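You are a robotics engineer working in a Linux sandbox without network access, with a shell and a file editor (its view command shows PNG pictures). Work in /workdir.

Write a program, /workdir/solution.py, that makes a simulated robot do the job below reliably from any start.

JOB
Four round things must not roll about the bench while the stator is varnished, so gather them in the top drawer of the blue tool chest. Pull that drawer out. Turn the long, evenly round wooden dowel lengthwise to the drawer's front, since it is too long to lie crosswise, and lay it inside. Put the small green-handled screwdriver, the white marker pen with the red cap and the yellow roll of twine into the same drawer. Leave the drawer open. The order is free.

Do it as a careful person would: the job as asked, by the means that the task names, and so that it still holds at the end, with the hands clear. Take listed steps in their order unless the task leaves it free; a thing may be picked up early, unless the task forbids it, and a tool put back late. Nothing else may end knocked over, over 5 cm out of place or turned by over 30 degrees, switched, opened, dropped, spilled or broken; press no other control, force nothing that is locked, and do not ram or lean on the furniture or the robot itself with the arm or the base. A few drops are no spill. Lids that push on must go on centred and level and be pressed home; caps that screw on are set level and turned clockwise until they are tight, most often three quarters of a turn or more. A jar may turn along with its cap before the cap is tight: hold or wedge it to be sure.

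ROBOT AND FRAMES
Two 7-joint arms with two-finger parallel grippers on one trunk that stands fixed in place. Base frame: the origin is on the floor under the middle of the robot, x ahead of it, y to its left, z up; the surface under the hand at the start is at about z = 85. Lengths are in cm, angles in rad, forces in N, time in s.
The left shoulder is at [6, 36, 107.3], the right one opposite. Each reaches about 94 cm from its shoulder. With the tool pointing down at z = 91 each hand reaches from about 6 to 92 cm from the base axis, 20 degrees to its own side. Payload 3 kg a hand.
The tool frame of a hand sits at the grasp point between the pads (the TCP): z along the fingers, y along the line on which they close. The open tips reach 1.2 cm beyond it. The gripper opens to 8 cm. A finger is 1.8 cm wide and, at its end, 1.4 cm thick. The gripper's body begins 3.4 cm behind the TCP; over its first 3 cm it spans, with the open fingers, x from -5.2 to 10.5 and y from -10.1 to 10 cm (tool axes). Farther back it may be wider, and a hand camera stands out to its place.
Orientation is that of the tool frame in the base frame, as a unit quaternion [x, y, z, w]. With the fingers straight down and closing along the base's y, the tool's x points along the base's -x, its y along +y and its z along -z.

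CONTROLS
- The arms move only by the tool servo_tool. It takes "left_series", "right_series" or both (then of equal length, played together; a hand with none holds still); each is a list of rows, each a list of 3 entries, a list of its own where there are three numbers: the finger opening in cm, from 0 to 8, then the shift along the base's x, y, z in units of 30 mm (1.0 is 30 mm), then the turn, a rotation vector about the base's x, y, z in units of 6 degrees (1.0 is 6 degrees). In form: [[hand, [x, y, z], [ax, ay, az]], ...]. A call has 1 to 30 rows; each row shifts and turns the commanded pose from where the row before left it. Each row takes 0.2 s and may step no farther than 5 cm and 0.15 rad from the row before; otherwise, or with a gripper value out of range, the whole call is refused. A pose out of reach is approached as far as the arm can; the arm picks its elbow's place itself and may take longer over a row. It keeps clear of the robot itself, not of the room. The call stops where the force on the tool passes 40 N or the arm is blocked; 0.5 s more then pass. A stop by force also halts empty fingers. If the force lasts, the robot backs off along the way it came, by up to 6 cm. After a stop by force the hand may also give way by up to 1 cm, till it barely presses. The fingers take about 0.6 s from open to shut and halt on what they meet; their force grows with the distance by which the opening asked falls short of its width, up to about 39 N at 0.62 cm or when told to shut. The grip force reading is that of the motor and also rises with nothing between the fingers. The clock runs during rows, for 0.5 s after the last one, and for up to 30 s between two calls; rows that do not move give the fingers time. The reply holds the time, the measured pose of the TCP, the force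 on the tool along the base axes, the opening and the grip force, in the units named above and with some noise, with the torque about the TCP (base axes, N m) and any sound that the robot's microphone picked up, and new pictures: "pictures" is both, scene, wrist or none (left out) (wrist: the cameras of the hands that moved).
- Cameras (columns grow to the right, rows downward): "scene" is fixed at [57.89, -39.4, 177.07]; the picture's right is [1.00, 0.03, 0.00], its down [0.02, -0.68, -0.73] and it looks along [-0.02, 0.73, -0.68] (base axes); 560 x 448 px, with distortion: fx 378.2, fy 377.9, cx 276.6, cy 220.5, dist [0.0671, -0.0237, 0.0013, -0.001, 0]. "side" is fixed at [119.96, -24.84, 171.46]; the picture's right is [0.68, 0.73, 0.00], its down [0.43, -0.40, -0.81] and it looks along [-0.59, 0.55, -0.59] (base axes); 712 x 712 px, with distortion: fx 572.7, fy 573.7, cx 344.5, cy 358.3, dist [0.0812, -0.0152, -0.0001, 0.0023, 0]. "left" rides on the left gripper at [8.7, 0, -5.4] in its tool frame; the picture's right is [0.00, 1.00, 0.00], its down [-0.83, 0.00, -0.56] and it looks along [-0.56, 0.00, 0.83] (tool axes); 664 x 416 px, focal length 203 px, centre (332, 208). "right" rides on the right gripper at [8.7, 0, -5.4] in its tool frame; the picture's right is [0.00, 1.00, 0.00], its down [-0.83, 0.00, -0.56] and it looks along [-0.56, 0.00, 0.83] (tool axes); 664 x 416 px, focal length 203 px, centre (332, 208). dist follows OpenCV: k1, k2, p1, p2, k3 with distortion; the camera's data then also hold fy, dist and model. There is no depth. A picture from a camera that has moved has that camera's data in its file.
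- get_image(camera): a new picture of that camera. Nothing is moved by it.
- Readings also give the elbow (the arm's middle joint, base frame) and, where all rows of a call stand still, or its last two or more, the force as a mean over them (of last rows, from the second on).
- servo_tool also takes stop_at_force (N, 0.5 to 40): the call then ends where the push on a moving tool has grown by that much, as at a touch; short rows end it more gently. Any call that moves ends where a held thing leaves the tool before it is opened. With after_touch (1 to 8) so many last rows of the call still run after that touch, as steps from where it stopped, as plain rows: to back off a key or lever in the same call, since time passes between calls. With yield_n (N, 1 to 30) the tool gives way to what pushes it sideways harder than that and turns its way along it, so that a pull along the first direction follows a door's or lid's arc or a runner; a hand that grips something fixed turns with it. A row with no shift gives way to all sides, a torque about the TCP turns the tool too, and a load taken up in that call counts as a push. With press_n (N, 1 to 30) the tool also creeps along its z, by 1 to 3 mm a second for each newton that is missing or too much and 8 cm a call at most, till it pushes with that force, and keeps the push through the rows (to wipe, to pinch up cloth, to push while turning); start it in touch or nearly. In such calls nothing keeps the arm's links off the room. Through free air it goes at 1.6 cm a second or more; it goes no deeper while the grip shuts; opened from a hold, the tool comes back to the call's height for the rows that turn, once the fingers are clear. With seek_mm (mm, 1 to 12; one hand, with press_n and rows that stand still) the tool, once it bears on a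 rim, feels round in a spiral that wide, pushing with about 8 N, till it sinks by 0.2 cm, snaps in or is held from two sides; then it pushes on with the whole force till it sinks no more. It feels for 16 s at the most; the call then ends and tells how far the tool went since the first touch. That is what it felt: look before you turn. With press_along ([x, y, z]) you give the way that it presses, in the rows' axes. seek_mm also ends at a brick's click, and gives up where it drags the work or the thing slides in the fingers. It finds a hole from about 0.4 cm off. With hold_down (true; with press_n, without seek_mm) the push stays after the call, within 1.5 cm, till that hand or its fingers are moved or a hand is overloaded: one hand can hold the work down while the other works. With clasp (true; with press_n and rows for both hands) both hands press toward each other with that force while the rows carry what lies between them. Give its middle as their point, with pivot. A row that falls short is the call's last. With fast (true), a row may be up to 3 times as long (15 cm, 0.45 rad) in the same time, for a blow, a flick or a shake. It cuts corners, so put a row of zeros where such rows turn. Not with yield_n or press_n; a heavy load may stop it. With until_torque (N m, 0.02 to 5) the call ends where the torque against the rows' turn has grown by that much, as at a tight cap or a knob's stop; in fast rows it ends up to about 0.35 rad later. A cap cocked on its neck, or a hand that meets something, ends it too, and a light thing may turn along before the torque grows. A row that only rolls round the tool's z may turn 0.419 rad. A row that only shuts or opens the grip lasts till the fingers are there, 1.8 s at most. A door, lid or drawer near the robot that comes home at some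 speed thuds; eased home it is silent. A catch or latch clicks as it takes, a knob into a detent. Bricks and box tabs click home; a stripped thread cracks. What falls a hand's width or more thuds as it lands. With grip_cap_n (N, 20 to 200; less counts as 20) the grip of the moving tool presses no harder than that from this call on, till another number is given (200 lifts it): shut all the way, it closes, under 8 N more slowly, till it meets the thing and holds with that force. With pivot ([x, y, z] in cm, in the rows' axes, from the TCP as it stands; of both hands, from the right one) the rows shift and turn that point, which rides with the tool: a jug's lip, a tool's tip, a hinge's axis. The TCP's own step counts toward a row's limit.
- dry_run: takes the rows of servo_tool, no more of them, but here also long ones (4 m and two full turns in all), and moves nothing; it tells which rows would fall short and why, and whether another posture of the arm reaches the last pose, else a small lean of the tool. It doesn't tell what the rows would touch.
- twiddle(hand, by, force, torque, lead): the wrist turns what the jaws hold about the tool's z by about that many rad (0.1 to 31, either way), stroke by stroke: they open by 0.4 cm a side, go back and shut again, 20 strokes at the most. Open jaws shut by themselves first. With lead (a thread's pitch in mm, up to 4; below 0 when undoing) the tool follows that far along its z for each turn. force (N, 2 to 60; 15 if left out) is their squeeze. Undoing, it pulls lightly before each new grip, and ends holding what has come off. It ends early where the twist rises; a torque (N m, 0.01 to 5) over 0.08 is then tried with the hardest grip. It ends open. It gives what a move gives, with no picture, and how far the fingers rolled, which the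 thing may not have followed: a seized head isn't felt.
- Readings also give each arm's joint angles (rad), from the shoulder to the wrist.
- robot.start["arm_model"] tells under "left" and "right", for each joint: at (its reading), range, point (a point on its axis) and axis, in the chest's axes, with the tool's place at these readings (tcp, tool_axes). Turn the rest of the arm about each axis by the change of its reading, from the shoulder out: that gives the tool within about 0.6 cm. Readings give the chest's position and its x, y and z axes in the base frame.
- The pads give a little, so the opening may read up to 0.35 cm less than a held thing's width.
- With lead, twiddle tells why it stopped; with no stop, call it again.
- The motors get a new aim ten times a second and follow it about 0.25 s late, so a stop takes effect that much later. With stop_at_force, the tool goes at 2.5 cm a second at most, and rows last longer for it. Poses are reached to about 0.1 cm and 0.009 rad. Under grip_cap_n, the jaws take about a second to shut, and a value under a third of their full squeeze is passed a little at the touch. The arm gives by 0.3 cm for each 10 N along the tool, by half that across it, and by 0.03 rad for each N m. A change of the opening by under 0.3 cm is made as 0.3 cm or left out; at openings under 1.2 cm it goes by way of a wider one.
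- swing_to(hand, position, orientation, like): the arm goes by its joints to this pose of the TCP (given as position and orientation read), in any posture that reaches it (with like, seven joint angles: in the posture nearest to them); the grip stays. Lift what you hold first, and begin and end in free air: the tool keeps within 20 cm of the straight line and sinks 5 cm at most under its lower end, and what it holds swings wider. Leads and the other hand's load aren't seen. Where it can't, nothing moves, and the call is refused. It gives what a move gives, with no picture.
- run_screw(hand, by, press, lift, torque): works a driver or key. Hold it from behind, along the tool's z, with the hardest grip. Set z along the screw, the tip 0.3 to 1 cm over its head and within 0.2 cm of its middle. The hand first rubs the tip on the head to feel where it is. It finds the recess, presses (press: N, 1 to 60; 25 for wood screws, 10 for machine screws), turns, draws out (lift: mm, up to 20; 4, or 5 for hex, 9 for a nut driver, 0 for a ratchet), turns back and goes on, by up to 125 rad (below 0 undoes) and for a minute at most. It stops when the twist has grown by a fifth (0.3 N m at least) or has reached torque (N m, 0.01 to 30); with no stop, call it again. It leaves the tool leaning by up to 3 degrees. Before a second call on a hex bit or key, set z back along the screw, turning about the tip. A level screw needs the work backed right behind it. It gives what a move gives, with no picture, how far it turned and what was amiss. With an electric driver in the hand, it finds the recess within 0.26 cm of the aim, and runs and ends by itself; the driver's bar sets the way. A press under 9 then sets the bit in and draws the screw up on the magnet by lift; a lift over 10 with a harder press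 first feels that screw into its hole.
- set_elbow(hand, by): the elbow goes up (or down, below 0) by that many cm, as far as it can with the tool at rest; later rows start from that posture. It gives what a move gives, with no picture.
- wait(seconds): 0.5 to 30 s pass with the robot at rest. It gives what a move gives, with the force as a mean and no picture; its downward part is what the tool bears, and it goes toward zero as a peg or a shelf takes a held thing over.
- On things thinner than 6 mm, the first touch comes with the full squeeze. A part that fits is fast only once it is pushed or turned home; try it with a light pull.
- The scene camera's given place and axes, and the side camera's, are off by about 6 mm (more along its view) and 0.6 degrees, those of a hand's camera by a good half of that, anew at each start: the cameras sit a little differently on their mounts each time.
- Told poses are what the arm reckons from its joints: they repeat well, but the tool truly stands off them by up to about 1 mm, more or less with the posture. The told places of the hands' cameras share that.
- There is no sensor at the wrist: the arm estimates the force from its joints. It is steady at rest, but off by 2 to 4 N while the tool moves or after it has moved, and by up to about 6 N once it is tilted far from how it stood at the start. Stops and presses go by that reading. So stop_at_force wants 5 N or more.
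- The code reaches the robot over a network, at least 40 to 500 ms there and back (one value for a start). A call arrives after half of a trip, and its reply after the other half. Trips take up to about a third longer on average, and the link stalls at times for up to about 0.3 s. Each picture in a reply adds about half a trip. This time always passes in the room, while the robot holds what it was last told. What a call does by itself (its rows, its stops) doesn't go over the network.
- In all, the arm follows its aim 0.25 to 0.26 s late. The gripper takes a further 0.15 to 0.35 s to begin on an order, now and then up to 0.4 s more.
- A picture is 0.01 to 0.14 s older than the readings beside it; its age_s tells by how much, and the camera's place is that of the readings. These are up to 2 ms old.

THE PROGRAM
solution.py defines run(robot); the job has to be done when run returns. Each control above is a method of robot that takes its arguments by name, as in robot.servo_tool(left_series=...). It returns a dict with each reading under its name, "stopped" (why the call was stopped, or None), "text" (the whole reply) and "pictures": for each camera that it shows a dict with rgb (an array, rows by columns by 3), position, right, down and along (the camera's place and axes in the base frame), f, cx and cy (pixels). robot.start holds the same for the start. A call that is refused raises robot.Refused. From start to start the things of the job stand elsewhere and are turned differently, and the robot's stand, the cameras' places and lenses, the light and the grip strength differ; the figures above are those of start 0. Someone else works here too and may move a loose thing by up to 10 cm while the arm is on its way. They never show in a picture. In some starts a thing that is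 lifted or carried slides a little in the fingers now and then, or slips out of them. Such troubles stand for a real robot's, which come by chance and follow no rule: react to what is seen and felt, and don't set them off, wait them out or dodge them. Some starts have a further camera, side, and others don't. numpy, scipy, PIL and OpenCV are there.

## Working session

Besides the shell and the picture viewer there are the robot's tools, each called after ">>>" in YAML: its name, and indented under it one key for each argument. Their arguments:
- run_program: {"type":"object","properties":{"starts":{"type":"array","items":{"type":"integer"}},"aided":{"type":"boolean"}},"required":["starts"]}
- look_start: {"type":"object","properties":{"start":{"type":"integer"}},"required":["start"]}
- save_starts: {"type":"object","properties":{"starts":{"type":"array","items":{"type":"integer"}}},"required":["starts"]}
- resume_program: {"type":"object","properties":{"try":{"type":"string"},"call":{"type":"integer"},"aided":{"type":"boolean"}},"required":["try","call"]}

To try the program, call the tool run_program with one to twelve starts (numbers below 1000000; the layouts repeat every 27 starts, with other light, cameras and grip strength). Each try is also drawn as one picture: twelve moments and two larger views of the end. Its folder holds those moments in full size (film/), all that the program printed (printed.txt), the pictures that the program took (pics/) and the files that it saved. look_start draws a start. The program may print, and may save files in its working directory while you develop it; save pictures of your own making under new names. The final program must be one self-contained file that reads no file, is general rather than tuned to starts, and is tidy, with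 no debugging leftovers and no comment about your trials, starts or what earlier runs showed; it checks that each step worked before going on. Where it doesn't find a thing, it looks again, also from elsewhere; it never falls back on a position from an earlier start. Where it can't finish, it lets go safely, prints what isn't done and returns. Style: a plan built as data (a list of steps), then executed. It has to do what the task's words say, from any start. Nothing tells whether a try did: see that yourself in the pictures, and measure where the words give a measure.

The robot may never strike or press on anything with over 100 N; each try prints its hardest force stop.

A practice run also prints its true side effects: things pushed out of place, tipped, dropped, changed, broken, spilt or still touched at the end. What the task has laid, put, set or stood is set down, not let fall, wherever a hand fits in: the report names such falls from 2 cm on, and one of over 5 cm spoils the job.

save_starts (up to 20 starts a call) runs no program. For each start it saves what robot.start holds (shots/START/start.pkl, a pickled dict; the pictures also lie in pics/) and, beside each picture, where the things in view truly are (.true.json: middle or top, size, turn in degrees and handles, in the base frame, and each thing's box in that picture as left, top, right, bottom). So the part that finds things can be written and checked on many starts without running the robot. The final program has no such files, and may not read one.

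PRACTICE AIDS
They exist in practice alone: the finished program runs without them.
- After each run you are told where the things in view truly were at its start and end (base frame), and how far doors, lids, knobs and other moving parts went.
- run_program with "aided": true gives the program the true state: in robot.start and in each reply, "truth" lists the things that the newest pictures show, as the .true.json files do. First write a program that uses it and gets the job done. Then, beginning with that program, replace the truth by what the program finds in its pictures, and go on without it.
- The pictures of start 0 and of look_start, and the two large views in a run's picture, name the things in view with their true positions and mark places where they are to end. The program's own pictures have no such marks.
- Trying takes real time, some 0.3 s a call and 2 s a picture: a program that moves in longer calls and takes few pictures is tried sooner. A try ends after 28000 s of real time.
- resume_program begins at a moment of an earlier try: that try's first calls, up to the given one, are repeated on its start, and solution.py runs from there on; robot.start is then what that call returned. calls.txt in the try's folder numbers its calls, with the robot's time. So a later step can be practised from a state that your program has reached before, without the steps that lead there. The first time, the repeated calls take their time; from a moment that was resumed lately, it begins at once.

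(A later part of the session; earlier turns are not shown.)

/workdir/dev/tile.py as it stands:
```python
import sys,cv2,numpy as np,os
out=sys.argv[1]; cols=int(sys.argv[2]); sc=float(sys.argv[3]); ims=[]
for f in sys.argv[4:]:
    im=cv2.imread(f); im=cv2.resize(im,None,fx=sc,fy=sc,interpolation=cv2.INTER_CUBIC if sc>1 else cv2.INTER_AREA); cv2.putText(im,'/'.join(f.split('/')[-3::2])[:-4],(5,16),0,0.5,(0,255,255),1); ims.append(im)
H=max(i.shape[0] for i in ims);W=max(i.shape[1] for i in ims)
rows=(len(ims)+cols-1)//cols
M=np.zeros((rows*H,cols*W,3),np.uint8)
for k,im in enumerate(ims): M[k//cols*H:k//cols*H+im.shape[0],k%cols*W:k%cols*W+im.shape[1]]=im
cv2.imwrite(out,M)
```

```bash
cd /workdir/runs; grep -n wait 019_start563106/calls.txt; F=($(ls 019_start563106/pics/*_left.png)); python /workdir/dev/tile.py /workdir/view/a.png 4 0.45 ${F[@]:27:3} ${F[@]:31:4} ${F[@]: -1}
```

```text
116:116 277.8 s wait
```

View /workdir/view/a.png

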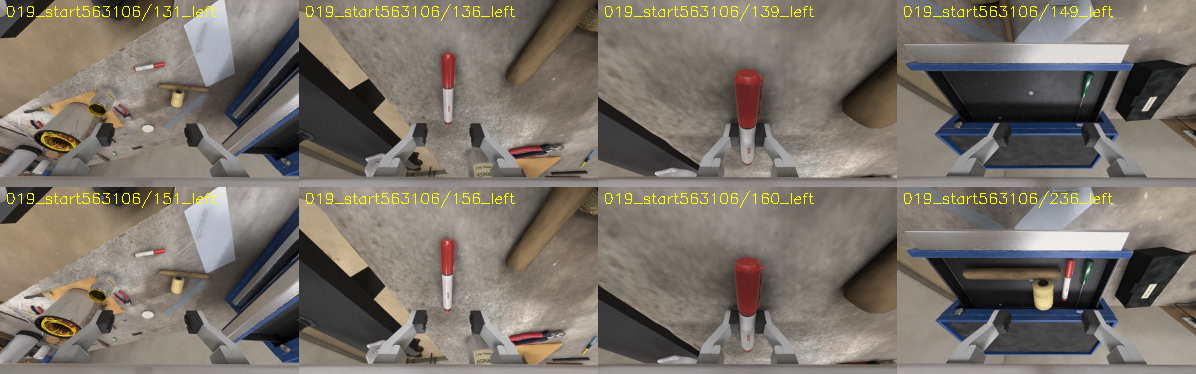

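```bash
cd /workdir; ls; ls dev; wc -l dev/p*.py solution.py; cmp solution.py dev/final_v2.py && echo same; cat runs/020_start46273/printed.txt; echo ----; cat runs/020_start329549/printed.txt
```

```text
dev
mont.py
pics
runs
shots
solution.py
start0
summ.py
summ.txt
view
base.py
build.sh
camio.py
clean.py
common.py
elb.py
errs.py
ex1.py
ex2.py
ex3.py
ex4.py
final_v1.py
final_v2.py
fits.py
inh.py
inhand.sh
lg.sh
lib.py
mv.py
o1
o2
ov.py
ov2.py
ov3.py
p0_head.py
p1_view.py
p2_find.py
p3_arm.py
p4_plan.bak
p4_plan.py
p5_job.bak
p5_job.py
p9_debug.py
pk.sh
t1.py
t10.py
t11.py
t12.py
t13.py
t14.py
t15.py
t16.py
t17.py
t2.py
t3.py
t4.py
t5.py
t6.py
t7.py
t8.py
t9.py
tile.py
   147 dev/p0_head.py
   282 dev/p1_view.py
   378 dev/p2_find.py
   121 dev/p3_arm.py
   286 dev/p4_plan.py
   300 dev/p5_job.py
   136 dev/p9_debug.py
  1514 solution.py
  3164 total
same
Trouble: there is no room to grasp the roll of twine
Trouble: the roll of twine was not found
Trouble: the roll of twine was not found
Trouble: the roll of twine was not found
Trouble: the roll of twine was not found
Trouble: the roll of twine was not found
Trouble: the roll of twine was not found
Not done: lay the roll of twine in the drawer
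----
Trouble: there is no room to grasp the roll of twine
```

```bash
cd /workdir/dev; cat p0_head.py p1_view.py
```

```text
"""Gather the dowel, the screwdriver, the marker and the twine in the top drawer of the tool chest.

The left arm does the work and its hand camera does the seeing; the right arm is parked aside.
Lengths are in cm, forces in N, and everything is in the base frame unless it says otherwise.
"""
import copy
import heapq
from dataclasses import dataclass, replace
from functools import lru_cache, partial
from itertools import product
from typing import Callable

import cv2
import numpy as np
from scipy import ndimage, optimize
from scipy.spatial.transform import Rotation

UP = np.array([0.0, 0.0, 1.0])
BENCH_Z = 85.0
CARRY_Z = BENCH_Z + 35.0
CAMERA_IN_TOOL = np.array([8.7, 0.0, -5.4])
TOOL_IN_CAMERA = np.array([[0, 1, 0], [-0.828, 0, -0.561], [-0.561, 0, 0.828]])
WIDE_OPEN = 8.0


class Trouble(Exception):
    """A step did not work out."""


# ---------------------------------------------------------------- geometry

def unit(v):
    v = np.asarray(v, float)
    return v / np.linalg.norm(v)


def heading(angle):
    return np.array([np.cos(angle), np.sin(angle), 0.0])


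def bearing(v):
    return float(np.arctan2(v[1], v[0]))


def wrap(angle):
    return (angle + np.pi) % (2 * np.pi) - np.pi


def turn(axis, angle):
    return cv2.Rodrigues(np.asarray(axis, float) * angle)[0]


def turn_between(a, b):
    """The rotation vector that takes frame a to frame b."""
    return Rotation.from_matrix(b @ a.T).as_rotvec()


def frame(z, x):
    z = unit(z)
    x = unit(x - z * (x @ z))
    return np.column_stack([x, np.cross(z, x), z])


def pointing_down(camera_side, lean=0.0):
    """Fingers down with the camera toward camera_side, the fingertips leaning that way by lean."""
    return frame(-UP * np.cos(lean) + camera_side * np.sin(lean), camera_side)


def at_height(p, z):
    return np.array([p[0], p[1], z])


@dataclass(frozen=True, eq=False)
class Pose:
    """A place and orientation of the tool."""
    position: np.ndarray
    axes: np.ndarray

    def shifted(self, shift):
        return Pose(self.position + shift, self.axes)

    def at_height(self, z):
        return Pose(at_height(self.position, z), self.axes)

    def backed(self, distance):
        return self.shifted(-distance * self.axes[:, 2])

    def turned(self, rotation, about):
        return Pose(about + rotation @ (self.position - about), rotation @ self.axes)

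    def world(self, points):
        return self.position + points @ self.axes.T

    def carry(self, held):
        """A thing given in tool axes, in the base frame."""
        return held.moved(self.position, self.axes)

    def take(self, thing):
        """A thing given in the base frame, in tool axes."""
        return thing.moved(-self.position @ self.axes, self.axes.T)

    def near(self, other, distance, angle):
        return (np.linalg.norm(self.position - other.position) < distance
                and np.linalg.norm(turn_between(self.axes, other.axes)) < angle)


def box_points(box, step):
    """Points on the faces of a box given as (low, high) for each of its three axes."""
    axes = [np.linspace(lo, hi, max(2, int(np.ceil((hi - lo) / step)) + 1)) for lo, hi in box]
    points = np.array(list(product(*axes)))
    return points[np.isclose(points[:, :, None], np.array(box)).any(axis=(1, 2))]


def box_distance(points, box):
    beyond = [np.maximum(lo - points[..., i], points[..., i] - hi) for i, (lo, hi) in enumerate(box)]
    return np.sqrt(sum(np.maximum(d, 0) ** 2 for d in beyond)) + np.minimum(np.max(beyond, axis=0), 0)


# ---------------------------------------------------------------- the hand's shape, in tool axes

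FINGERTIP = 1.2
PALM = 3.4
HAND_BOXES = [
    ((-2.1, 2.1), (-10.2, 10.2), (-6.0, -PALM)),
    ((-3.0, 3.0), (-10.2, 10.2), (-11.0, -6.0)),
    ((-5.4, -3.0), (-1.8, 1.8), (-7.8, -4.2)),
    ((7.3, 11.3), (-1.8, 1.8), (-8.0, -4.5)),
    ((3.0, 7.3), (-1.8, 1.8), (-9.5, -6.5)),
    ((-3.0, 3.0), (-9.8, 9.8), (-15.5, -11.0)),
]


def finger_boxes(gap):
    boxes = []
    for width, inner, outer, depth in ((0.9, 0.0, 1.45, (-0.7, FINGERTIP)), (1.0, 0.3, 1.8, (-1.7, -0.7)),
                                       (1.1, 0.6, 2.1, (-2.9, -1.7)), (1.1, 0.8, 2.6, (-PALM, -2.9))):
        boxes.append(((-width, width), (gap / 2 + inner, gap / 2 + outer), depth))
        boxes.append(((-width, width), (-gap / 2 - outer, -gap / 2 - inner), depth))
    return boxes


BODY_POINTS = np.vstack([box_points(box, 1.1) for box in HAND_BOXES])


@lru_cache(maxsize=None)
def finger_points(gap):
    return np.vstack([box_points(box, 0.7) for box in finger_boxes(gap)])


# ---------------------------------------------------------------- pictures

# Hue (degrees), chroma and log brightness of a colour, each as the limits (none, full, full, none).
COLOURS = {
    "wood": ((42, 52, 68, 75), (0.11, 0.22, 0.45, 0.6), (-1.9, -1.4, 0.2, 0.5)),
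    "yellow": ((62, 71, 102, 115), (0.1, 0.22, 0.7, 0.9), (-1.2, -0.6, 2, 3)),
    "green": ((120, 135, 190, 205), (0.08, 0.22, 8, 9), None),
    "red": ((-30, -18, 20, 32), (0.15, 0.45, 8, 9), None),
    "white": (None, (-2, -1, 0.16, 0.25), (-0.15, 0.2, 2, 3)),
    "blue": ((200, 212, 255, 268), (0.15, 0.4, 8, 9), None),
    "dark": (None, (-2, -1, 0.2, 0.35), (-9, -8, -0.55, -0.25)),
    "metal": (None, (-2, -1, 0.16, 0.25), (-0.7, -0.3, 2, 3)),
}


class Grid:
    """A level grid of cells; rows run along its first axis."""

    def __init__(self, middle, half_size, cell, angle=0.0):
        self.middle = at_height(middle, 0.0)
        self.cell = cell
        self.axes = np.array([heading(angle), heading(angle + np.pi / 2)])
        self.shape = tuple(int(2 * h / cell) + 1 for h in half_size)
        self.half = (np.array(self.shape) - 1) / 2

    def point(self, index, z):
        return self.middle + (np.asarray(index) - self.half) * self.cell @ self.axes + z * UP

    def index(self, points):
        return (points - self.middle) @ self.axes.T / self.cell + self.half

    def points(self, z):
        return self.point(np.moveaxis(np.indices(self.shape), 0, -1), z)


class View:
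    """A picture with its camera. gap is the finger opening if the camera rides on a hand."""

    def __init__(self, picture, gap=None, mounting_error=np.zeros(6)):
        self.picture, self.gap = picture, gap
        self.rgb = np.asarray(picture["rgb"], np.uint8)
        self.told_position = np.array(picture["position"], float)
        told_axes = np.column_stack([picture[k] for k in ("right", "down", "along")])
        self.told_axes = Rotation.from_matrix(told_axes).as_matrix()
        self.remount(mounting_error)
        self.focal = np.array([picture["f"], picture.get("fy", picture["f"])], float)
        self.centre = np.array([picture["cx"], picture["cy"]], float)
        self.lens = np.array(picture.get("dist", np.zeros(5)), float)
        self.open_view = np.ones(self.rgb.shape[:2], np.uint8)
        if gap is not None:
            self.mask_hand()
        self.features, self.likenesses = None, {}

    def mask_hand(self):
        tool_axes = self.told_axes @ TOOL_IN_CAMERA
        tool = Pose(self.told_position - tool_axes @ CAMERA_IN_TOOL, tool_axes)
        for box in finger_boxes(self.gap) + [((-1.6, 1.6), (-14, 14), (-6, -PALM - 0.5))]:
            self.mask(tool.world(np.array(list(product(*[(lo - 0.25, hi + 0.25) for lo, hi in box])))))

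    def mask(self, points):
        """Leave out what a convex body with these points hides."""
        pixels = self.project(points[(points - self.position) @ self.axes[:, 2] > 1])
        if len(pixels):
            cv2.fillConvexPoly(self.open_view, cv2.convexHull(pixels.astype(np.int32)), 0)

    def past(self, chest):
        """The view without the part that the chest hides."""
        view = copy.copy(self)
        view.open_view = self.open_view.copy()
        for box in chest.boxes():
            view.mask(chest.origin + box_points(box, 4.0) @ chest.axes.T)
        return view

    def balanced(self):
        """The picture scaled so that its large, nearly grey areas are grey and of brightness 1."""
        image = self.rgb.astype(np.float32) + 4
        pixels = image[self.open_view > 0][::7]
        top = pixels.max(axis=1)
        dull = (top - pixels.min(axis=1)) / top
        usable = (top > 70) & (top < 250)
        if usable.sum() < 100:
            return image / 140
        grey = pixels[usable & (dull <= np.percentile(dull[usable], 60))]
        cast = np.median(grey / grey.mean(axis=1, keepdims=True), axis=0)
        return image / (cast * np.median(grey.mean(axis=1))).astype(np.float32)

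    def likeness(self, colour):
        """For each pixel, from 0 to 1, how well it fits one of COLOURS."""
        if self.features is None:
            image = cv2.GaussianBlur(self.balanced(), (0, 0), 0.6)
            warm, yellow = np.log(image[..., 0] / image[..., 1]), np.log(image[..., 1] / image[..., 2])
            hue = (np.degrees(np.arctan2(yellow, warm)) + 70) % 360 - 70
            self.features = hue, np.hypot(warm, yellow), np.log(image.mean(axis=2))
        if colour not in self.likenesses:
            fits = [np.interp(feature, limits, [0, 1, 1, 0])
                    for feature, limits in zip(self.features, COLOURS[colour]) if limits]
            self.likenesses[colour] = np.prod(fits, axis=0).astype(np.float32)
        return self.likenesses[colour]

    def remount(self, error):
        """Apply the mounting error: a shift and a rotation vector, in the camera's own axes."""
        self.position = self.told_position + self.told_axes @ error[:3]
        self.axes = self.told_axes @ cv2.Rodrigues(error[3:])[0]

    def project(self, points):
        seen = (points - self.position) @ self.axes
        flat = seen[..., :2] / np.maximum(seen[..., 2:], 0.1)
        if self.lens.any():
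            r2 = np.minimum((flat ** 2).sum(axis=-1, keepdims=True), 2.0)
            flat = flat * (1 + self.lens[0] * r2 + self.lens[1] * r2 ** 2)
        return np.where(seen[..., 2:] > 0.1, flat * self.focal + self.centre, -1e4)

    def on_level(self, pixels, z):
        """Where the rays of these pixels of a hand camera meet the height z."""
        flat = (pixels - self.centre) / self.focal
        rays = np.concatenate([flat, np.ones_like(flat[..., :1])], axis=-1) @ self.axes.T
        return self.position + rays * (z - self.position[2]) / rays[..., 2:]

    def sample(self, image, points):
        """The image's values at a 2-D array of points, and which of the points are in view."""
        pixels = self.project(points).astype(np.float32)
        values = cv2.remap(image, pixels, None, cv2.INTER_LINEAR)
        return values, cv2.remap(self.open_view, pixels, None, cv2.INTER_NEAREST) > 0

    def grey(self):
        return cv2.cvtColor(self.rgb, cv2.COLOR_RGB2GRAY).astype(np.float32)


def texture(grey, seen, sigma):
    """Local contrast alone, as an 8-bit image."""
    weight = seen.astype(np.float32)

    def mean(image):
        return cv2.GaussianBlur(image * weight, (0, 0), sigma) / (cv2.GaussianBlur(weight, (0, 0), sigma) + 1e-3)

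    detail = grey - mean(grey)
    return np.clip(128 + 45 * weight * detail / np.sqrt(mean(detail ** 2) + 9), 0, 255).astype(np.uint8)


def neighbours(views, reach):
    """The pairs of views taken less than reach apart."""
    return [(a, b) for i, a in enumerate(views) for b in views[i + 1:]
            if 4 < np.linalg.norm(a.position - b.position) < reach]


def match_on_bench(a, b):
    """Pixels of the two views that show the same spots of the bench."""
    grid = Grid((a.position + b.position) / 2 + 10 * (a.axes[:, 2] + b.axes[:, 2]), (42, 42), 0.2)
    points = grid.points(BENCH_Z)
    images, common = [], np.ones(grid.shape, bool)
    for view in (a, b):
        grey, seen = view.sample(view.grey(), points)
        common &= seen & (np.linalg.norm(points - view.position, axis=-1) < 68)
        images.append(texture(cv2.GaussianBlur(grey, (0, 0), 1.0), seen, 6))
    common = cv2.erode(common.astype(np.uint8), np.ones((21, 21), np.uint8))
    spots = cv2.goodFeaturesToTrack(images[0], 400, 0.05, 10, mask=common, blockSize=9)
    if spots is None:
        return np.zeros((0, 2)), np.zeros((0, 2))
    flow = dict(winSize=(21, 21), maxLevel=1)
    there, found, _ = cv2.calcOpticalFlowPyrLK(images[0], images[1], spots, None, **flow)
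    back, _, misfit = cv2.calcOpticalFlowPyrLK(images[1], images[0], there, None, **flow)
    good = ((found[:, 0] > 0) & (np.linalg.norm(back - spots, axis=-1)[:, 0] < 0.3) & (misfit[:, 0] < 20)
            & (np.linalg.norm(there - spots, axis=-1)[:, 0] < 7))
    return tuple(view.project(grid.point(cells[good, 0, ::-1], BENCH_Z))
                 for view, cells in ((a, spots), (b, there)))


def calibrate(views):
    """The hand camera's mounting error, from overlapping views of the bench."""
    pairs = [(a, b, *match_on_bench(a, b)) for a, b in neighbours(views, 42)]
    if sum(len(pair[2]) for pair in pairs) < 200:
        return np.zeros(6)
    spread = np.array([0.3, 0.3, 0.6, 0.006, 0.006, 0.006])

    def gaps(x):
        for view in views:
            view.remount(x * spread)
        return np.concatenate([(a.on_level(pa, BENCH_Z) - b.on_level(pb, BENCH_Z))[:, :2] for a, b, pa, pb in pairs])

    x = np.zeros(6)
    for scale in (0.4, 0.25, 0.15, 0.1, 0.1, 0.1):
        weight = 0.15 / scale / (1 + (gaps(x) ** 2).sum(axis=1, keepdims=True) / scale ** 2)
        x = optimize.least_squares(lambda v: np.append(gaps(v) * weight, v), x, max_nfev=4).x
    return x * spread


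def stereo_points(a, b):
    """Points on the surfaces that two views from about the same height both show."""
    base = b.position - a.position
    length, along = np.linalg.norm(base), unit(base)
    axes = frame(-UP + along * along[2], along)
    focal, half, levels = 180.0, 300, 96
    u, v = np.meshgrid(np.arange(-half - levels, half), np.arange(-half, half))
    rays = np.stack([u / focal, v / focal, np.ones(u.shape)], axis=-1) @ axes.T
    images, masks = [], []
    for view in (a, b):
        grey, seen = view.sample(view.grey(), view.position + rays)
        images.append(grey.astype(np.uint8))
        masks.append(ndimage.binary_erosion(seen, iterations=4))
    least = int(focal * length / (a.position[2] - BENCH_Z + 4))
    matcher = cv2.StereoSGBM_create(least, levels, 5, P1=200, P2=1200, disp12MaxDiff=1, preFilterCap=31,
                                    uniquenessRatio=12, speckleWindowSize=50, speckleRange=1,
                                    mode=cv2.STEREO_SGBM_MODE_HH4)
    shift = matcher.compute(*images).astype(np.float32) / 16
    rows, columns = np.indices(shift.shape, np.float32)
    good = (shift > least + 0.5) & masks[0]
    good &= cv2.remap(masks[1].astype(np.uint8), columns - shift, rows, cv2.INTER_NEAREST) > 0
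    left = images[0].astype(np.float32)
    right = cv2.remap(images[1], columns - shift, rows, cv2.INTER_LINEAR).astype(np.float32)
    slopes = [cv2.Sobel(image, cv2.CV_32F, 1, 0) for image in (left, right)]
    cross, power_a, power_b = (cv2.blur(slopes[i] * slopes[j], (5, 5)) for i, j in ((0, 1), (0, 0), (1, 1)))
    good &= cross > 0.65 * np.sqrt((power_a + 150) * (power_b + 150))
    return a.position + rays[good] * (focal * length / shift[good])[:, None]


def streaks(views, grid):
    """The cells of the bench with a thin bright line, such as a wire that is too low to show in the relief."""
    points = Grid(grid.middle, grid.half * grid.cell, grid.cell / 2).points(BENCH_Z + 0.2)
    total, count = 0, 1e-5
    for view in views:
        grey, seen = view.sample(np.log(view.grey() + 10), points)
        weight = seen * np.exp(-np.linalg.norm(points - view.position, axis=-1) / 8)
        total, count = total + weight * (grey - cv2.medianBlur(grey, 5)), count + weight
    detail, found = np.clip(total / count, -0.12, 0.12), False
    for angle in np.radians(range(0, 180, 10)):
        line = np.zeros((21, 21))
        np.add.at(line, tuple(np.round(10 + np.outer(np.linspace(-10, 10, 41), heading(angle)[:2])).astype(int).T), 1)
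        found |= cv2.filter2D(detail, -1, line / line.sum()) > 0.035
    return found[::2, ::2]


class Relief:
    """How high things stand above the bench, as far as several pairs of views agree on it, and where it is bare."""

    TALLEST = 30

    def __init__(self, views):
        self.grid = Grid((60, 10), (45, 70), 0.5)
        maps = [self.height_map(stereo_points(*pair)) for a, b in neighbours(views, 19) for pair in ((a, b), (b, a))]
        maps = np.sort(maps + [np.full(self.grid.shape, -9.0)] * 5, axis=0)
        agreed = (maps[4:] - maps[:-4] < 0.4 + 0.08 * maps[4:]) & (maps[2:-2] > 4)
        tall = np.where(agreed, maps[2:-2], 0).max(axis=0)
        count = (maps > -9).sum(axis=0)
        usual = np.take_along_axis(maps, (-1 - count // 2)[None], axis=0)[0] * (count >= 4)
        heights = np.maximum(tall, np.where(usual > 0.8, usual, 0))
        level = ndimage.binary_closing((np.abs(maps) < 0.6).sum(axis=0) >= 3, iterations=4)
        self.level_around = ndimage.distance_transform_edt(level, sampling=self.grid.cell)
        wires = ndimage.binary_dilation(streaks(views, self.grid) & (self.level_around > 1.5))
        self.heights = np.maximum(ndimage.grey_opening(heights, (2, 2)), 0.5 * wires)
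        self.field = None

    def height_map(self, points):
        index = np.round(self.grid.index(points)).astype(int)
        heights = points[:, 2] - BENCH_Z
        good = ((index >= 0) & (index < self.grid.shape)).all(axis=1) & (heights < self.TALLEST)
        result = np.full(self.grid.shape, -9.0)
        np.maximum.at(result, tuple(index[good].T), heights[good])
        return result

    def leave_out(self, body, margin):
        """Drop what belongs to a body whose shape is known, and patches that are mere specks or fringes of it."""
        tops = self.grid.points(BENCH_Z) + self.heights[..., None] * UP
        self.heights[body.distance(tops) < margin] = 0
        patches, count = ndimage.label(self.heights > 0, np.ones((3, 3)))
        apart = body.distance(self.grid.points(BENCH_Z + 2)) > margin + 1
        self.heights[np.bincount(patches[apart], minlength=count + 1)[patches] < 16] = 0
        self.field = None

    def inland(self, points):
        """How far the bench is known to be level round the points."""
        return ndimage.map_coordinates(self.level_around, self.grid.index(points).T, order=1)

    def distance(self, points):
        cell = self.grid.cell
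        if self.field is None:
            free = np.arange(cell / 2, self.TALLEST + 15, cell) > self.heights[..., None]
            free[0, 0, 0] = False
            self.field = ndimage.distance_transform_edt(free, sampling=cell).astype(np.float32) - cell / 2
        index = np.column_stack([self.grid.index(points), (points[:, 2] - BENCH_Z) / cell - 0.5])
        return ndimage.map_coordinates(self.field, index.T, order=1, mode="nearest")
```

```bash
cd /workdir/dev; cat p2_find.py
```

```text
# ---------------------------------------------------------------- finding things

def climb(score, steps, rounds=5):
    """The offsets, one for each step, that score best on ever finer lattices. score rates rows of offsets."""
    steps = np.array(steps, float)
    lattice = np.array(list(product(range(-2, 3), repeat=len(steps))))
    lattice = lattice[np.argsort(np.abs(lattice).sum(axis=1), kind="stable")]
    best = np.zeros(len(steps))
    for level in range(rounds):
        tries = best + lattice * steps * 0.55 ** level
        best = tries[np.argmax(score(tries))]
    return best


def overhead(views, colour, grid, z):
    """A map of the colour at height z, as the mean over the views that show each cell."""
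    points = grid.points(z)
    total, count = np.zeros(grid.shape, np.float32), np.full(grid.shape, 1e-3, np.float32)
    for view in views:
        values, seen = view.sample(view.likeness(colour), points)
        total += values * seen
        count += seen
    return total / count


def best_matches(views, grid, z, stencil, count):
    """Places and angles where the stencil, a list of (colour, weight, level points), fits best."""
    maps = {colour: overhead(views, colour, grid, z) for colour in {entry[0] for entry in stencil}}
    half = int(max(np.linalg.norm(points, axis=1).max() for _, _, points in stencil) / grid.cell) + 2
    angles = np.radians(np.arange(0, 360, 6))
    scores = np.zeros((len(angles),) + grid.shape, np.float32)
    for score, angle in zip(scores, angles):
        axes = np.array([heading(angle), heading(angle + np.pi / 2)]) @ grid.axes.T / grid.cell
        for colour, image in maps.items():
            kernel = np.zeros((2 * half + 1,) * 2, np.float32)
            for _, weight, points in (entry for entry in stencil if entry[0] == colour):
                np.add.at(kernel, tuple(np.round(points @ axes + half).astype(int).T), weight / len(points))
            score += cv2.filter2D(image, -1, kernel, borderType=cv2.BORDER_CONSTANT)
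    best, matches = scores.max(axis=0), []
    for _ in range(count):
        cell = np.unravel_index(best.argmax(), best.shape)
        matches.append((grid.point(cell, z), angles[scores[:, cell[0], cell[1]].argmax()]))
        best[np.linalg.norm(grid.points(z) - matches[-1][0], axis=-1) < 5] = -9
    return matches


def patch(xs, ys):
    return np.array(list(product(xs, ys)), float)


def seen_mean(views, colour, points_for):
    """Per row of points, the mean likeness where they are in view, and the largest share that one view shows."""
    total = count = share = 0
    for view in views:
        values, seen = view.sample(view.likeness(colour), points_for(view))
        total, count = total + (values * seen).sum(axis=1), count + seen.sum(axis=1)
        share = np.maximum(share, seen.mean(axis=1))
    return (total + 0.5) / (count + 1), share


@dataclass(frozen=True)
class Kind:
    """A round thing. Its parts are (from, to, radius, colour) along its axis, with ends that bulge by dome radii.

    grips is the stretch to hold it by, and give is how much it yields to the fingers.
    """
    name: str
    parts: tuple
    dome: float
    grips: tuple
    best_grip: float
    give: float = 0.0
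    two_ended: bool = False

    @property
    def radius(self):
        return max(part[2] for part in self.parts)

    @property
    def half_length(self):
        return self.parts[-1][1]

    def radius_at(self, t):
        return max(r for lo, hi, r, _ in self.parts if lo - 0.6 <= t <= hi + 0.6)

    @lru_cache(maxsize=None)
    def skin(self):
        """Points on its surface, with z along its axis."""
        return np.array([r * heading(angle) + t * UP for lo, hi, r, _ in self.parts
                         for t in np.linspace(lo, hi, int(hi - lo) + 2) for angle in np.radians(range(0, 360, 30))])


DOWEL = Kind("wooden dowel", ((-12.45, 12.45, 1.38, "wood"),), 0.5, (-5.0, 5.0), 0.0, two_ended=True)
TWINE = Kind("roll of twine", ((-3.9, 3.9, 2.75, "yellow"),), 0.0, (-2.0, 2.0), 0.0, give=0.6, two_ended=True)
MARKER = Kind("marker pen", ((-6.75, -6.0, 0.9, "red"), (-6.0, 2.0, 0.9, "white"), (2.1, 6.75, 0.93, "red")),
              0.2, (-4.0, 4.0), 0.3)
SCREWDRIVER = Kind("screwdriver", ((-9.15, -4.2, 1.05, "green"), (-4.2, -1.8, 0.75, "green"),
                                   (-1.8, 9.15, 0.25, None)), 0.7, (-7.5, -4.5), -5.5)


@dataclass(frozen=True, eq=False)
class Thing:
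    """Where a thing of some kind is, and how well the pictures agreed with that."""
    kind: Kind
    middle: np.ndarray
    axis: np.ndarray
    fit: float = 0.0

    @property
    def floor_z(self):
        return self.middle[2] - self.kind.radius

    def at(self, t):
        return self.middle + t * self.axis

    def reversed(self):
        return replace(self, axis=-self.axis)

    def moved(self, shift, rotation):
        return replace(self, middle=shift + rotation @ self.middle, axis=rotation @ self.axis)

    def skin(self):
        return self.middle + self.kind.skin() @ frame(self.axis, UP + 0.01).T

    def distance(self, points):
        """Signed distance from its surface."""
        offset = points - self.middle
        along = offset @ self.axis
        off_axis = np.linalg.norm(offset - along[..., None] * self.axis, axis=-1)
        flat = np.stack([along, off_axis], axis=-1)
        return np.min([box_distance(flat, ((lo, hi), (-r, r))) for lo, hi, r, _ in self.kind.parts], axis=0)

    def offset_from(self, other):
        """How far its ends are from those of another sighting."""
        tip = self.kind.half_length
        ways = (self, self.reversed()) if self.kind.two_ended else (self,)
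        return min(max(np.linalg.norm(way.at(t) - other.at(t)) for t in (-tip, tip)) for way in ways)


def outline_points(view, middles, axes, layout, dome=0.0):
    """Points laid over a cylinder as the view shows it. Rows of layout: along, across, overhang of an end."""
    on_axis = middles[:, None] + layout[:, :1] * axes[:, None]
    rays = on_axis - view.position
    across = np.cross(axes[:, None], rays)
    depth = np.linalg.norm(across, axis=-1, keepdims=True)
    slant = np.abs((rays * axes[:, None]).sum(axis=-1, keepdims=True)) / depth
    return on_axis + layout[:, 1:2] * across / depth + layout[:, 2:] * np.hypot(slant, dome) * axes[:, None]


def colour_fit(kind, views, middles, axes):
    """For each pose: how well the colours inside and just outside the outline agree, and the share in view."""
    coloured = [part for part in kind.parts if part[3]]
    fit, in_view, length = 0, 0, sum(hi - lo for lo, hi, _, _ in coloured)

    def mean(colour, layout):
        return seen_mean(views, colour, lambda view: outline_points(view, middles, axes, np.array(layout), kind.dome))

    for lo, hi, r, colour in coloured:
        along = np.linspace(lo + 0.25, hi - 0.25, int((hi - lo) / 0.8) + 2)
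        inside, share = mean(colour, [(t, k * r, 0) for t in along for k in (-0.85, -0.55, 0.55, 0.85)])
        outside = 0.0
        if colour != "white":
            outside = mean(colour, [(t, k * (r + d), 0) for t in along for k in (-1, 1) for d in (0.15, 0.4, 0.7)])[0]
        fit = fit + (inside - outside) * (hi - lo) / length
        in_view = in_view + share * (hi - lo) / length
    for (lo, hi, r, colour), way in ((coloured[0], -1), (coloured[-1], 1)):
        end = (hi if way > 0 else lo) - way * kind.dome * r
        inside, outside = (mean(colour, [(end + sign * way * d, k * r, way * r * np.sqrt(1 - k * k))
                                         for d in (0.1, 0.3, 0.55) for k in (-0.5, 0, 0.5)])[0] for sign in (-1, 1))
        fit = fit + 0.2 * (inside - outside)
    return fit / 1.4, in_view


def shaft_fit(kind, views, middles, axes):
    """For each pose: how clearly a thin line runs where the bare steel part should be."""
    lo, hi = kind.parts[-1][:2]
    along, across = np.linspace(lo + 0.5, hi - 0.5, 24), (-0.6, -0.45, -0.15, 0, 0.15, 0.45, 0.6)
    layout = np.array([(t, d, 0) for t in along for d in across])
    total, count = 0, 0
    for view in views:
        values, seen = view.sample(np.log(view.grey() + 20), outline_points(view, middles, axes, layout))
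        values, seen = values.reshape(-1, 24, 7), seen.reshape(-1, 24, 7).all(axis=2)
        steps = [values[..., 2:5] - values[..., side].mean(axis=2, keepdims=True) for side in ([0, 1], [5, 6])]
        sums = [(step * seen[..., None]).sum(axis=1) for step in steps]
        total = total + np.sqrt(np.maximum(sums[0] * sums[1], 0)).mean(axis=1)
        count = count + seen.sum(axis=1)
    return np.tanh(total / (count + 6) / 0.2)


def refine(thing, views, moves):
    """Fit the thing to the views. moves are (shift, rotation vector) steps; turns are about its best grip."""
    kind = thing.kind
    shifts, spins = (np.array([move[i] for move in moves], float) for i in (0, 1))

    def poses(offsets):
        axes = Rotation.from_rotvec(offsets @ spins).apply(thing.axis)
        return thing.at(kind.best_grip) + offsets @ shifts - kind.best_grip * axes, axes

    def score(offsets):
        fit, in_view = colour_fit(kind, views, *poses(offsets))
        fit = fit * np.minimum(1, in_view / 0.5)
        if kind.parts[-1][3] is None:
            fit = 0.85 * fit + 0.25 * shaft_fit(kind, views, *poses(offsets))
        return fit

    best = climb(score, np.ones(len(moves)))[None]
    middles, axes = poses(best)
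    return Thing(kind, middles[0], axes[0], float(score(best)[0]))


def refine_lying(thing, views):
    none = np.zeros(3)
    spin = 0.9 / max(thing.kind.half_length, 6)
    return refine(thing, views, [(0.5 * thing.axis, none), (0.35 * np.cross(UP, thing.axis), none),
                                 (none, 0.6 * spin * UP)])


def is_shifted(thing, view):
    """Whether the view fits clearly better with the thing well off along its own axis."""
    shifts = np.arange(-9, 9.1, 0.5)
    fits = colour_fit(thing.kind, [view], thing.at(shifts[:, None]), np.tile(thing.axis, (len(shifts), 1)))[0]
    return fits.max() > fits[np.abs(shifts) <= 1.5].max() + 0.2


def find_thing(kind, views, grid, floor_z):
    """The best sighting of the thing lying at the height floor_z within the grid, however poor."""
    stencil = []
    for lo, hi, r, colour in kind.parts:
        if colour:
            along = np.arange(lo + 0.2, hi, 0.25)
            stencil.append((colour, hi - lo, patch(along, np.linspace(-0.7 * r, 0.7 * r, 5))))
            stencil.append((colour, (lo - hi) * (0.2 if colour == "white" else 1),
                            patch(along, [k * (r + d) for k in (-1, 1) for d in (0.7, 1.1, 1.5)])))
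    coloured = [part for part in kind.parts if part[3]]
    pivot = (coloured[0][0] + coloured[-1][1]) / 2
    for (lo, hi, r, colour), way in ((coloured[0], -1), (coloured[-1], 1)):
        beyond = (hi if way > 0 else lo) + way * np.array([1.2, 1.6, 2.0])
        stencil.append((colour, -2.0, patch(beyond, np.linspace(-0.7 * r, 0.7 * r, 5))))
    stencil = [(colour, weight, points - [pivot, 0]) for colour, weight, points in stencil]
    sightings = []
    for place, angle in best_matches(views, grid, floor_z + kind.radius, stencil, 3):
        for offset in (0, np.pi / 2) if kind is TWINE else (0,) if kind.two_ended else (0, np.pi):
            axis = heading(angle + offset)
            sightings.append(refine_lying(Thing(kind, place - pivot * axis, axis), views))
    return refine_lying(max(sightings, key=lambda thing: thing.fit), views)


@dataclass(frozen=True, eq=False)
class Chest:
    """The tool chest. Its own axes: out of its front, along the front, up; from the foot of the front's middle."""
    origin: np.ndarray
    angle: float
    drawn: float = 0.0
    fit: float = 0.0

    HALF_WIDTH, DEPTH, HEIGHT, RIM = 24.5, 22.5, 30.0, 0.8
    PULL_REACH, PULL_HALF_WIDTH, PULL_TOP, PULL_HEIGHT, PULL_SPACING = 3.75, 19.8, 25.8, 2.45, 5.6
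    TRAVEL, PANEL, PANEL_TOP, FLOOR, INNER_HALF_WIDTH, INNER_DEPTH = 17.5, 1.8, 26.1, 22.0, 21.0, 20.0

    @property
    def axes(self):
        return turn(UP, self.angle)

    @property
    def out(self):
        return heading(self.angle)

    @property
    def side(self):
        return heading(self.angle + np.pi / 2)

    @property
    def front_wall(self):
        return self.drawn - self.PANEL

    @property
    def floor_z(self):
        return self.origin[2] + self.FLOOR

    def world(self, *point):
        return self.origin + self.axes @ np.array(point, float)

    def local(self, points):
        return (points - self.origin) @ self.axes

    def boxes(self):
        """Its solid parts in its own axes, the top drawer's floor last."""
        wide, inner, pull, low = self.HALF_WIDTH, self.INNER_HALF_WIDTH, self.PULL_HALF_WIDTH, self.FLOOR - 1.8
        back = self.front_wall - self.INNER_DEPTH
        return [((-self.DEPTH, 0), (-wide, wide), (self.PANEL_TOP, self.HEIGHT)),
                ((-self.DEPTH, back), (-wide, wide), (0, self.HEIGHT)),
                ((-self.DEPTH, 0), (inner, wide), (0, self.HEIGHT)),
                ((-self.DEPTH, 0), (-wide, -inner), (0, self.HEIGHT)),
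                ((-self.DEPTH, self.PULL_REACH), (-wide, wide), (0, low)),
                ((self.front_wall, self.drawn), (-23, 23), (low, self.PANEL_TOP)),
                ((self.drawn, self.drawn + self.PULL_REACH), (-pull, pull), (low + 3, self.PULL_TOP)),
                ((back, self.drawn), (inner, 23), (low, self.PANEL_TOP - 0.5)),
                ((back, self.drawn), (-23, -inner), (low, self.PANEL_TOP - 0.5)),
                ((back, self.drawn), (-23, 23), (low, self.FLOOR))]

    def distance(self, points, floor=True):
        """Signed distance from the chest and its top drawer, with or without the drawer's floor."""
        local = self.local(points)
        return np.min([box_distance(local, box) for box in self.boxes()[:None if floor else -1]], axis=0)

    def holds(self, thing):
        ends = self.local(np.array([thing.at(way * thing.kind.half_length) for way in (-1, 1)]))
        return bool((np.abs(ends[:, 1]) < self.INNER_HALF_WIDTH + 1).all() and (ends[:, 0] < self.front_wall + 1).all())


def fit_chest(chest, views, marks, steps):
    """Shift and turn the chest till its marks, (colour, weight, points in its own axes), agree with the views."""
    def score(offsets):
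        turns = Rotation.from_rotvec((chest.angle + offsets[:, 2:]) * UP).as_matrix()
        origins = chest.origin + offsets[:, :2] @ chest.axes.T[:2]
        total = 0
        for colour, weight, points in marks:
            placed = origins[:, None] + np.einsum("nij,pj->npi", turns, np.array(points, float))
            total = total + weight * seen_mean(views, colour, lambda view: placed)[0]
        return total / sum(weight for _, weight, _ in marks if weight > 0)

    best = climb(score, steps, 6)
    return replace(chest, origin=chest.world(best[0], best[1], 0), angle=chest.angle + best[2],
                   fit=float(score(best[None])[0]))


def find_chest(views, seen_from):
    """Roughly where the chest is: a dark top in a blue rim, with its front toward seen_from."""
    c = Chest
    half_depth, across = c.DEPTH / 2 - c.RIM / 2, c.HALF_WIDTH - c.RIM / 2
    rim = np.vstack([patch((-half_depth, half_depth), np.linspace(-across, across, 40)),
                     patch(np.linspace(-half_depth, half_depth, 25), (-across, across))])
    mat = patch(np.linspace(2 - half_depth, half_depth - 2, 10), np.linspace(2 - across, across - 2, 20))
    stencil = [("blue", 1.0, rim), ("dark", 1.0, mat), ("blue", -1.0, mat)]
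    marks = [(colour, weight, [(x - c.DEPTH / 2, y, c.HEIGHT) for x, y in points])
             for colour, weight, points in stencil]
    pulls = [(c.PULL_REACH - 0.4, y, c.PULL_TOP - 0.5 - k * c.PULL_SPACING)
             for y in range(-18, 19, 3) for k in range(3)]
    sightings = []
    for place, angle in best_matches(views, Grid((65, 20), (65, 100), 1.0), BENCH_Z + c.HEIGHT, stencil, 3):
        facing = angle if heading(angle) @ (seen_from - place) > 0 else angle + np.pi
        guess = Chest(at_height(place + heading(facing) * c.DEPTH / 2, BENCH_Z), facing)
        guess = fit_chest(guess, views, marks, (1.0, 1.0, 0.035))
        in_front = [view for view in views if guess.local(view.position)[0] > 10] or views
        sightings.append(fit_chest(guess, in_front, marks + [("metal", 0.7, pulls), ("blue", -0.7, pulls)],
                                   (0.01, 0.01, 0.001)))
    return max(sightings, key=lambda chest: chest.fit)


def measure_chest(chest, views):
    """The chest's exact place, from the edges of its blue rim and front in views from above and in front."""
    c = Chest
    across, deep, high = np.linspace(-21, 21, 29), np.linspace(3 - c.DEPTH, -1, 12), range(4, 29, 2)
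    for reach, steps in ((2.0, (0.8, 1.5, 0.025)), (0.6, (0.2, 0.3, 0.006))):
        marks = []
        for way in (1, -1):
            widths = way * reach * np.array([0.1, 0.3, 0.55, 1.0])
            sides = [k * (c.HALF_WIDTH - d) for d in widths for k in (-1, 1)]
            marks += [("blue", way, [(d - c.RIM, y, c.HEIGHT) for d in widths for y in across]),
                      ("blue", way / 2, [(x, y, c.HEIGHT) for y in sides for x in deep]),
                      ("blue", way / 2, [(0, y, z) for y in sides for z in high])]
        chest = fit_chest(chest, views, marks, steps)
    return chest


def measure_drawer(chest, views):
    """The chest with how far its top drawer is out, from the blue top edge of the drawer's front."""
    drawn = np.arange(3.0, Chest.TRAVEL + 2, 0.1)
    marks = [(1.0, -0.9 + np.array([-0.6, -0.3, 0, 0.3, 0.6])), (-0.5, np.array([0.3, 0.6, 0.9])),
             (-0.5, -Chest.PANEL - np.array([0.3, 0.6, 0.9]))]
    score = 0
    for weight, offsets in marks:
        points = np.array([chest.world(d, y, Chest.PANEL_TOP - 0.1) for d in offsets for y in range(-18, 19, 2)])
        placed = points + drawn[:, None, None] * chest.out
        score = score + weight * seen_mean(views, "blue", lambda view: placed)[0]
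    return replace(chest, drawn=float(drawn[score > score.max() - 0.03].mean()) if score.max() > 0.4 else 0.0)
```

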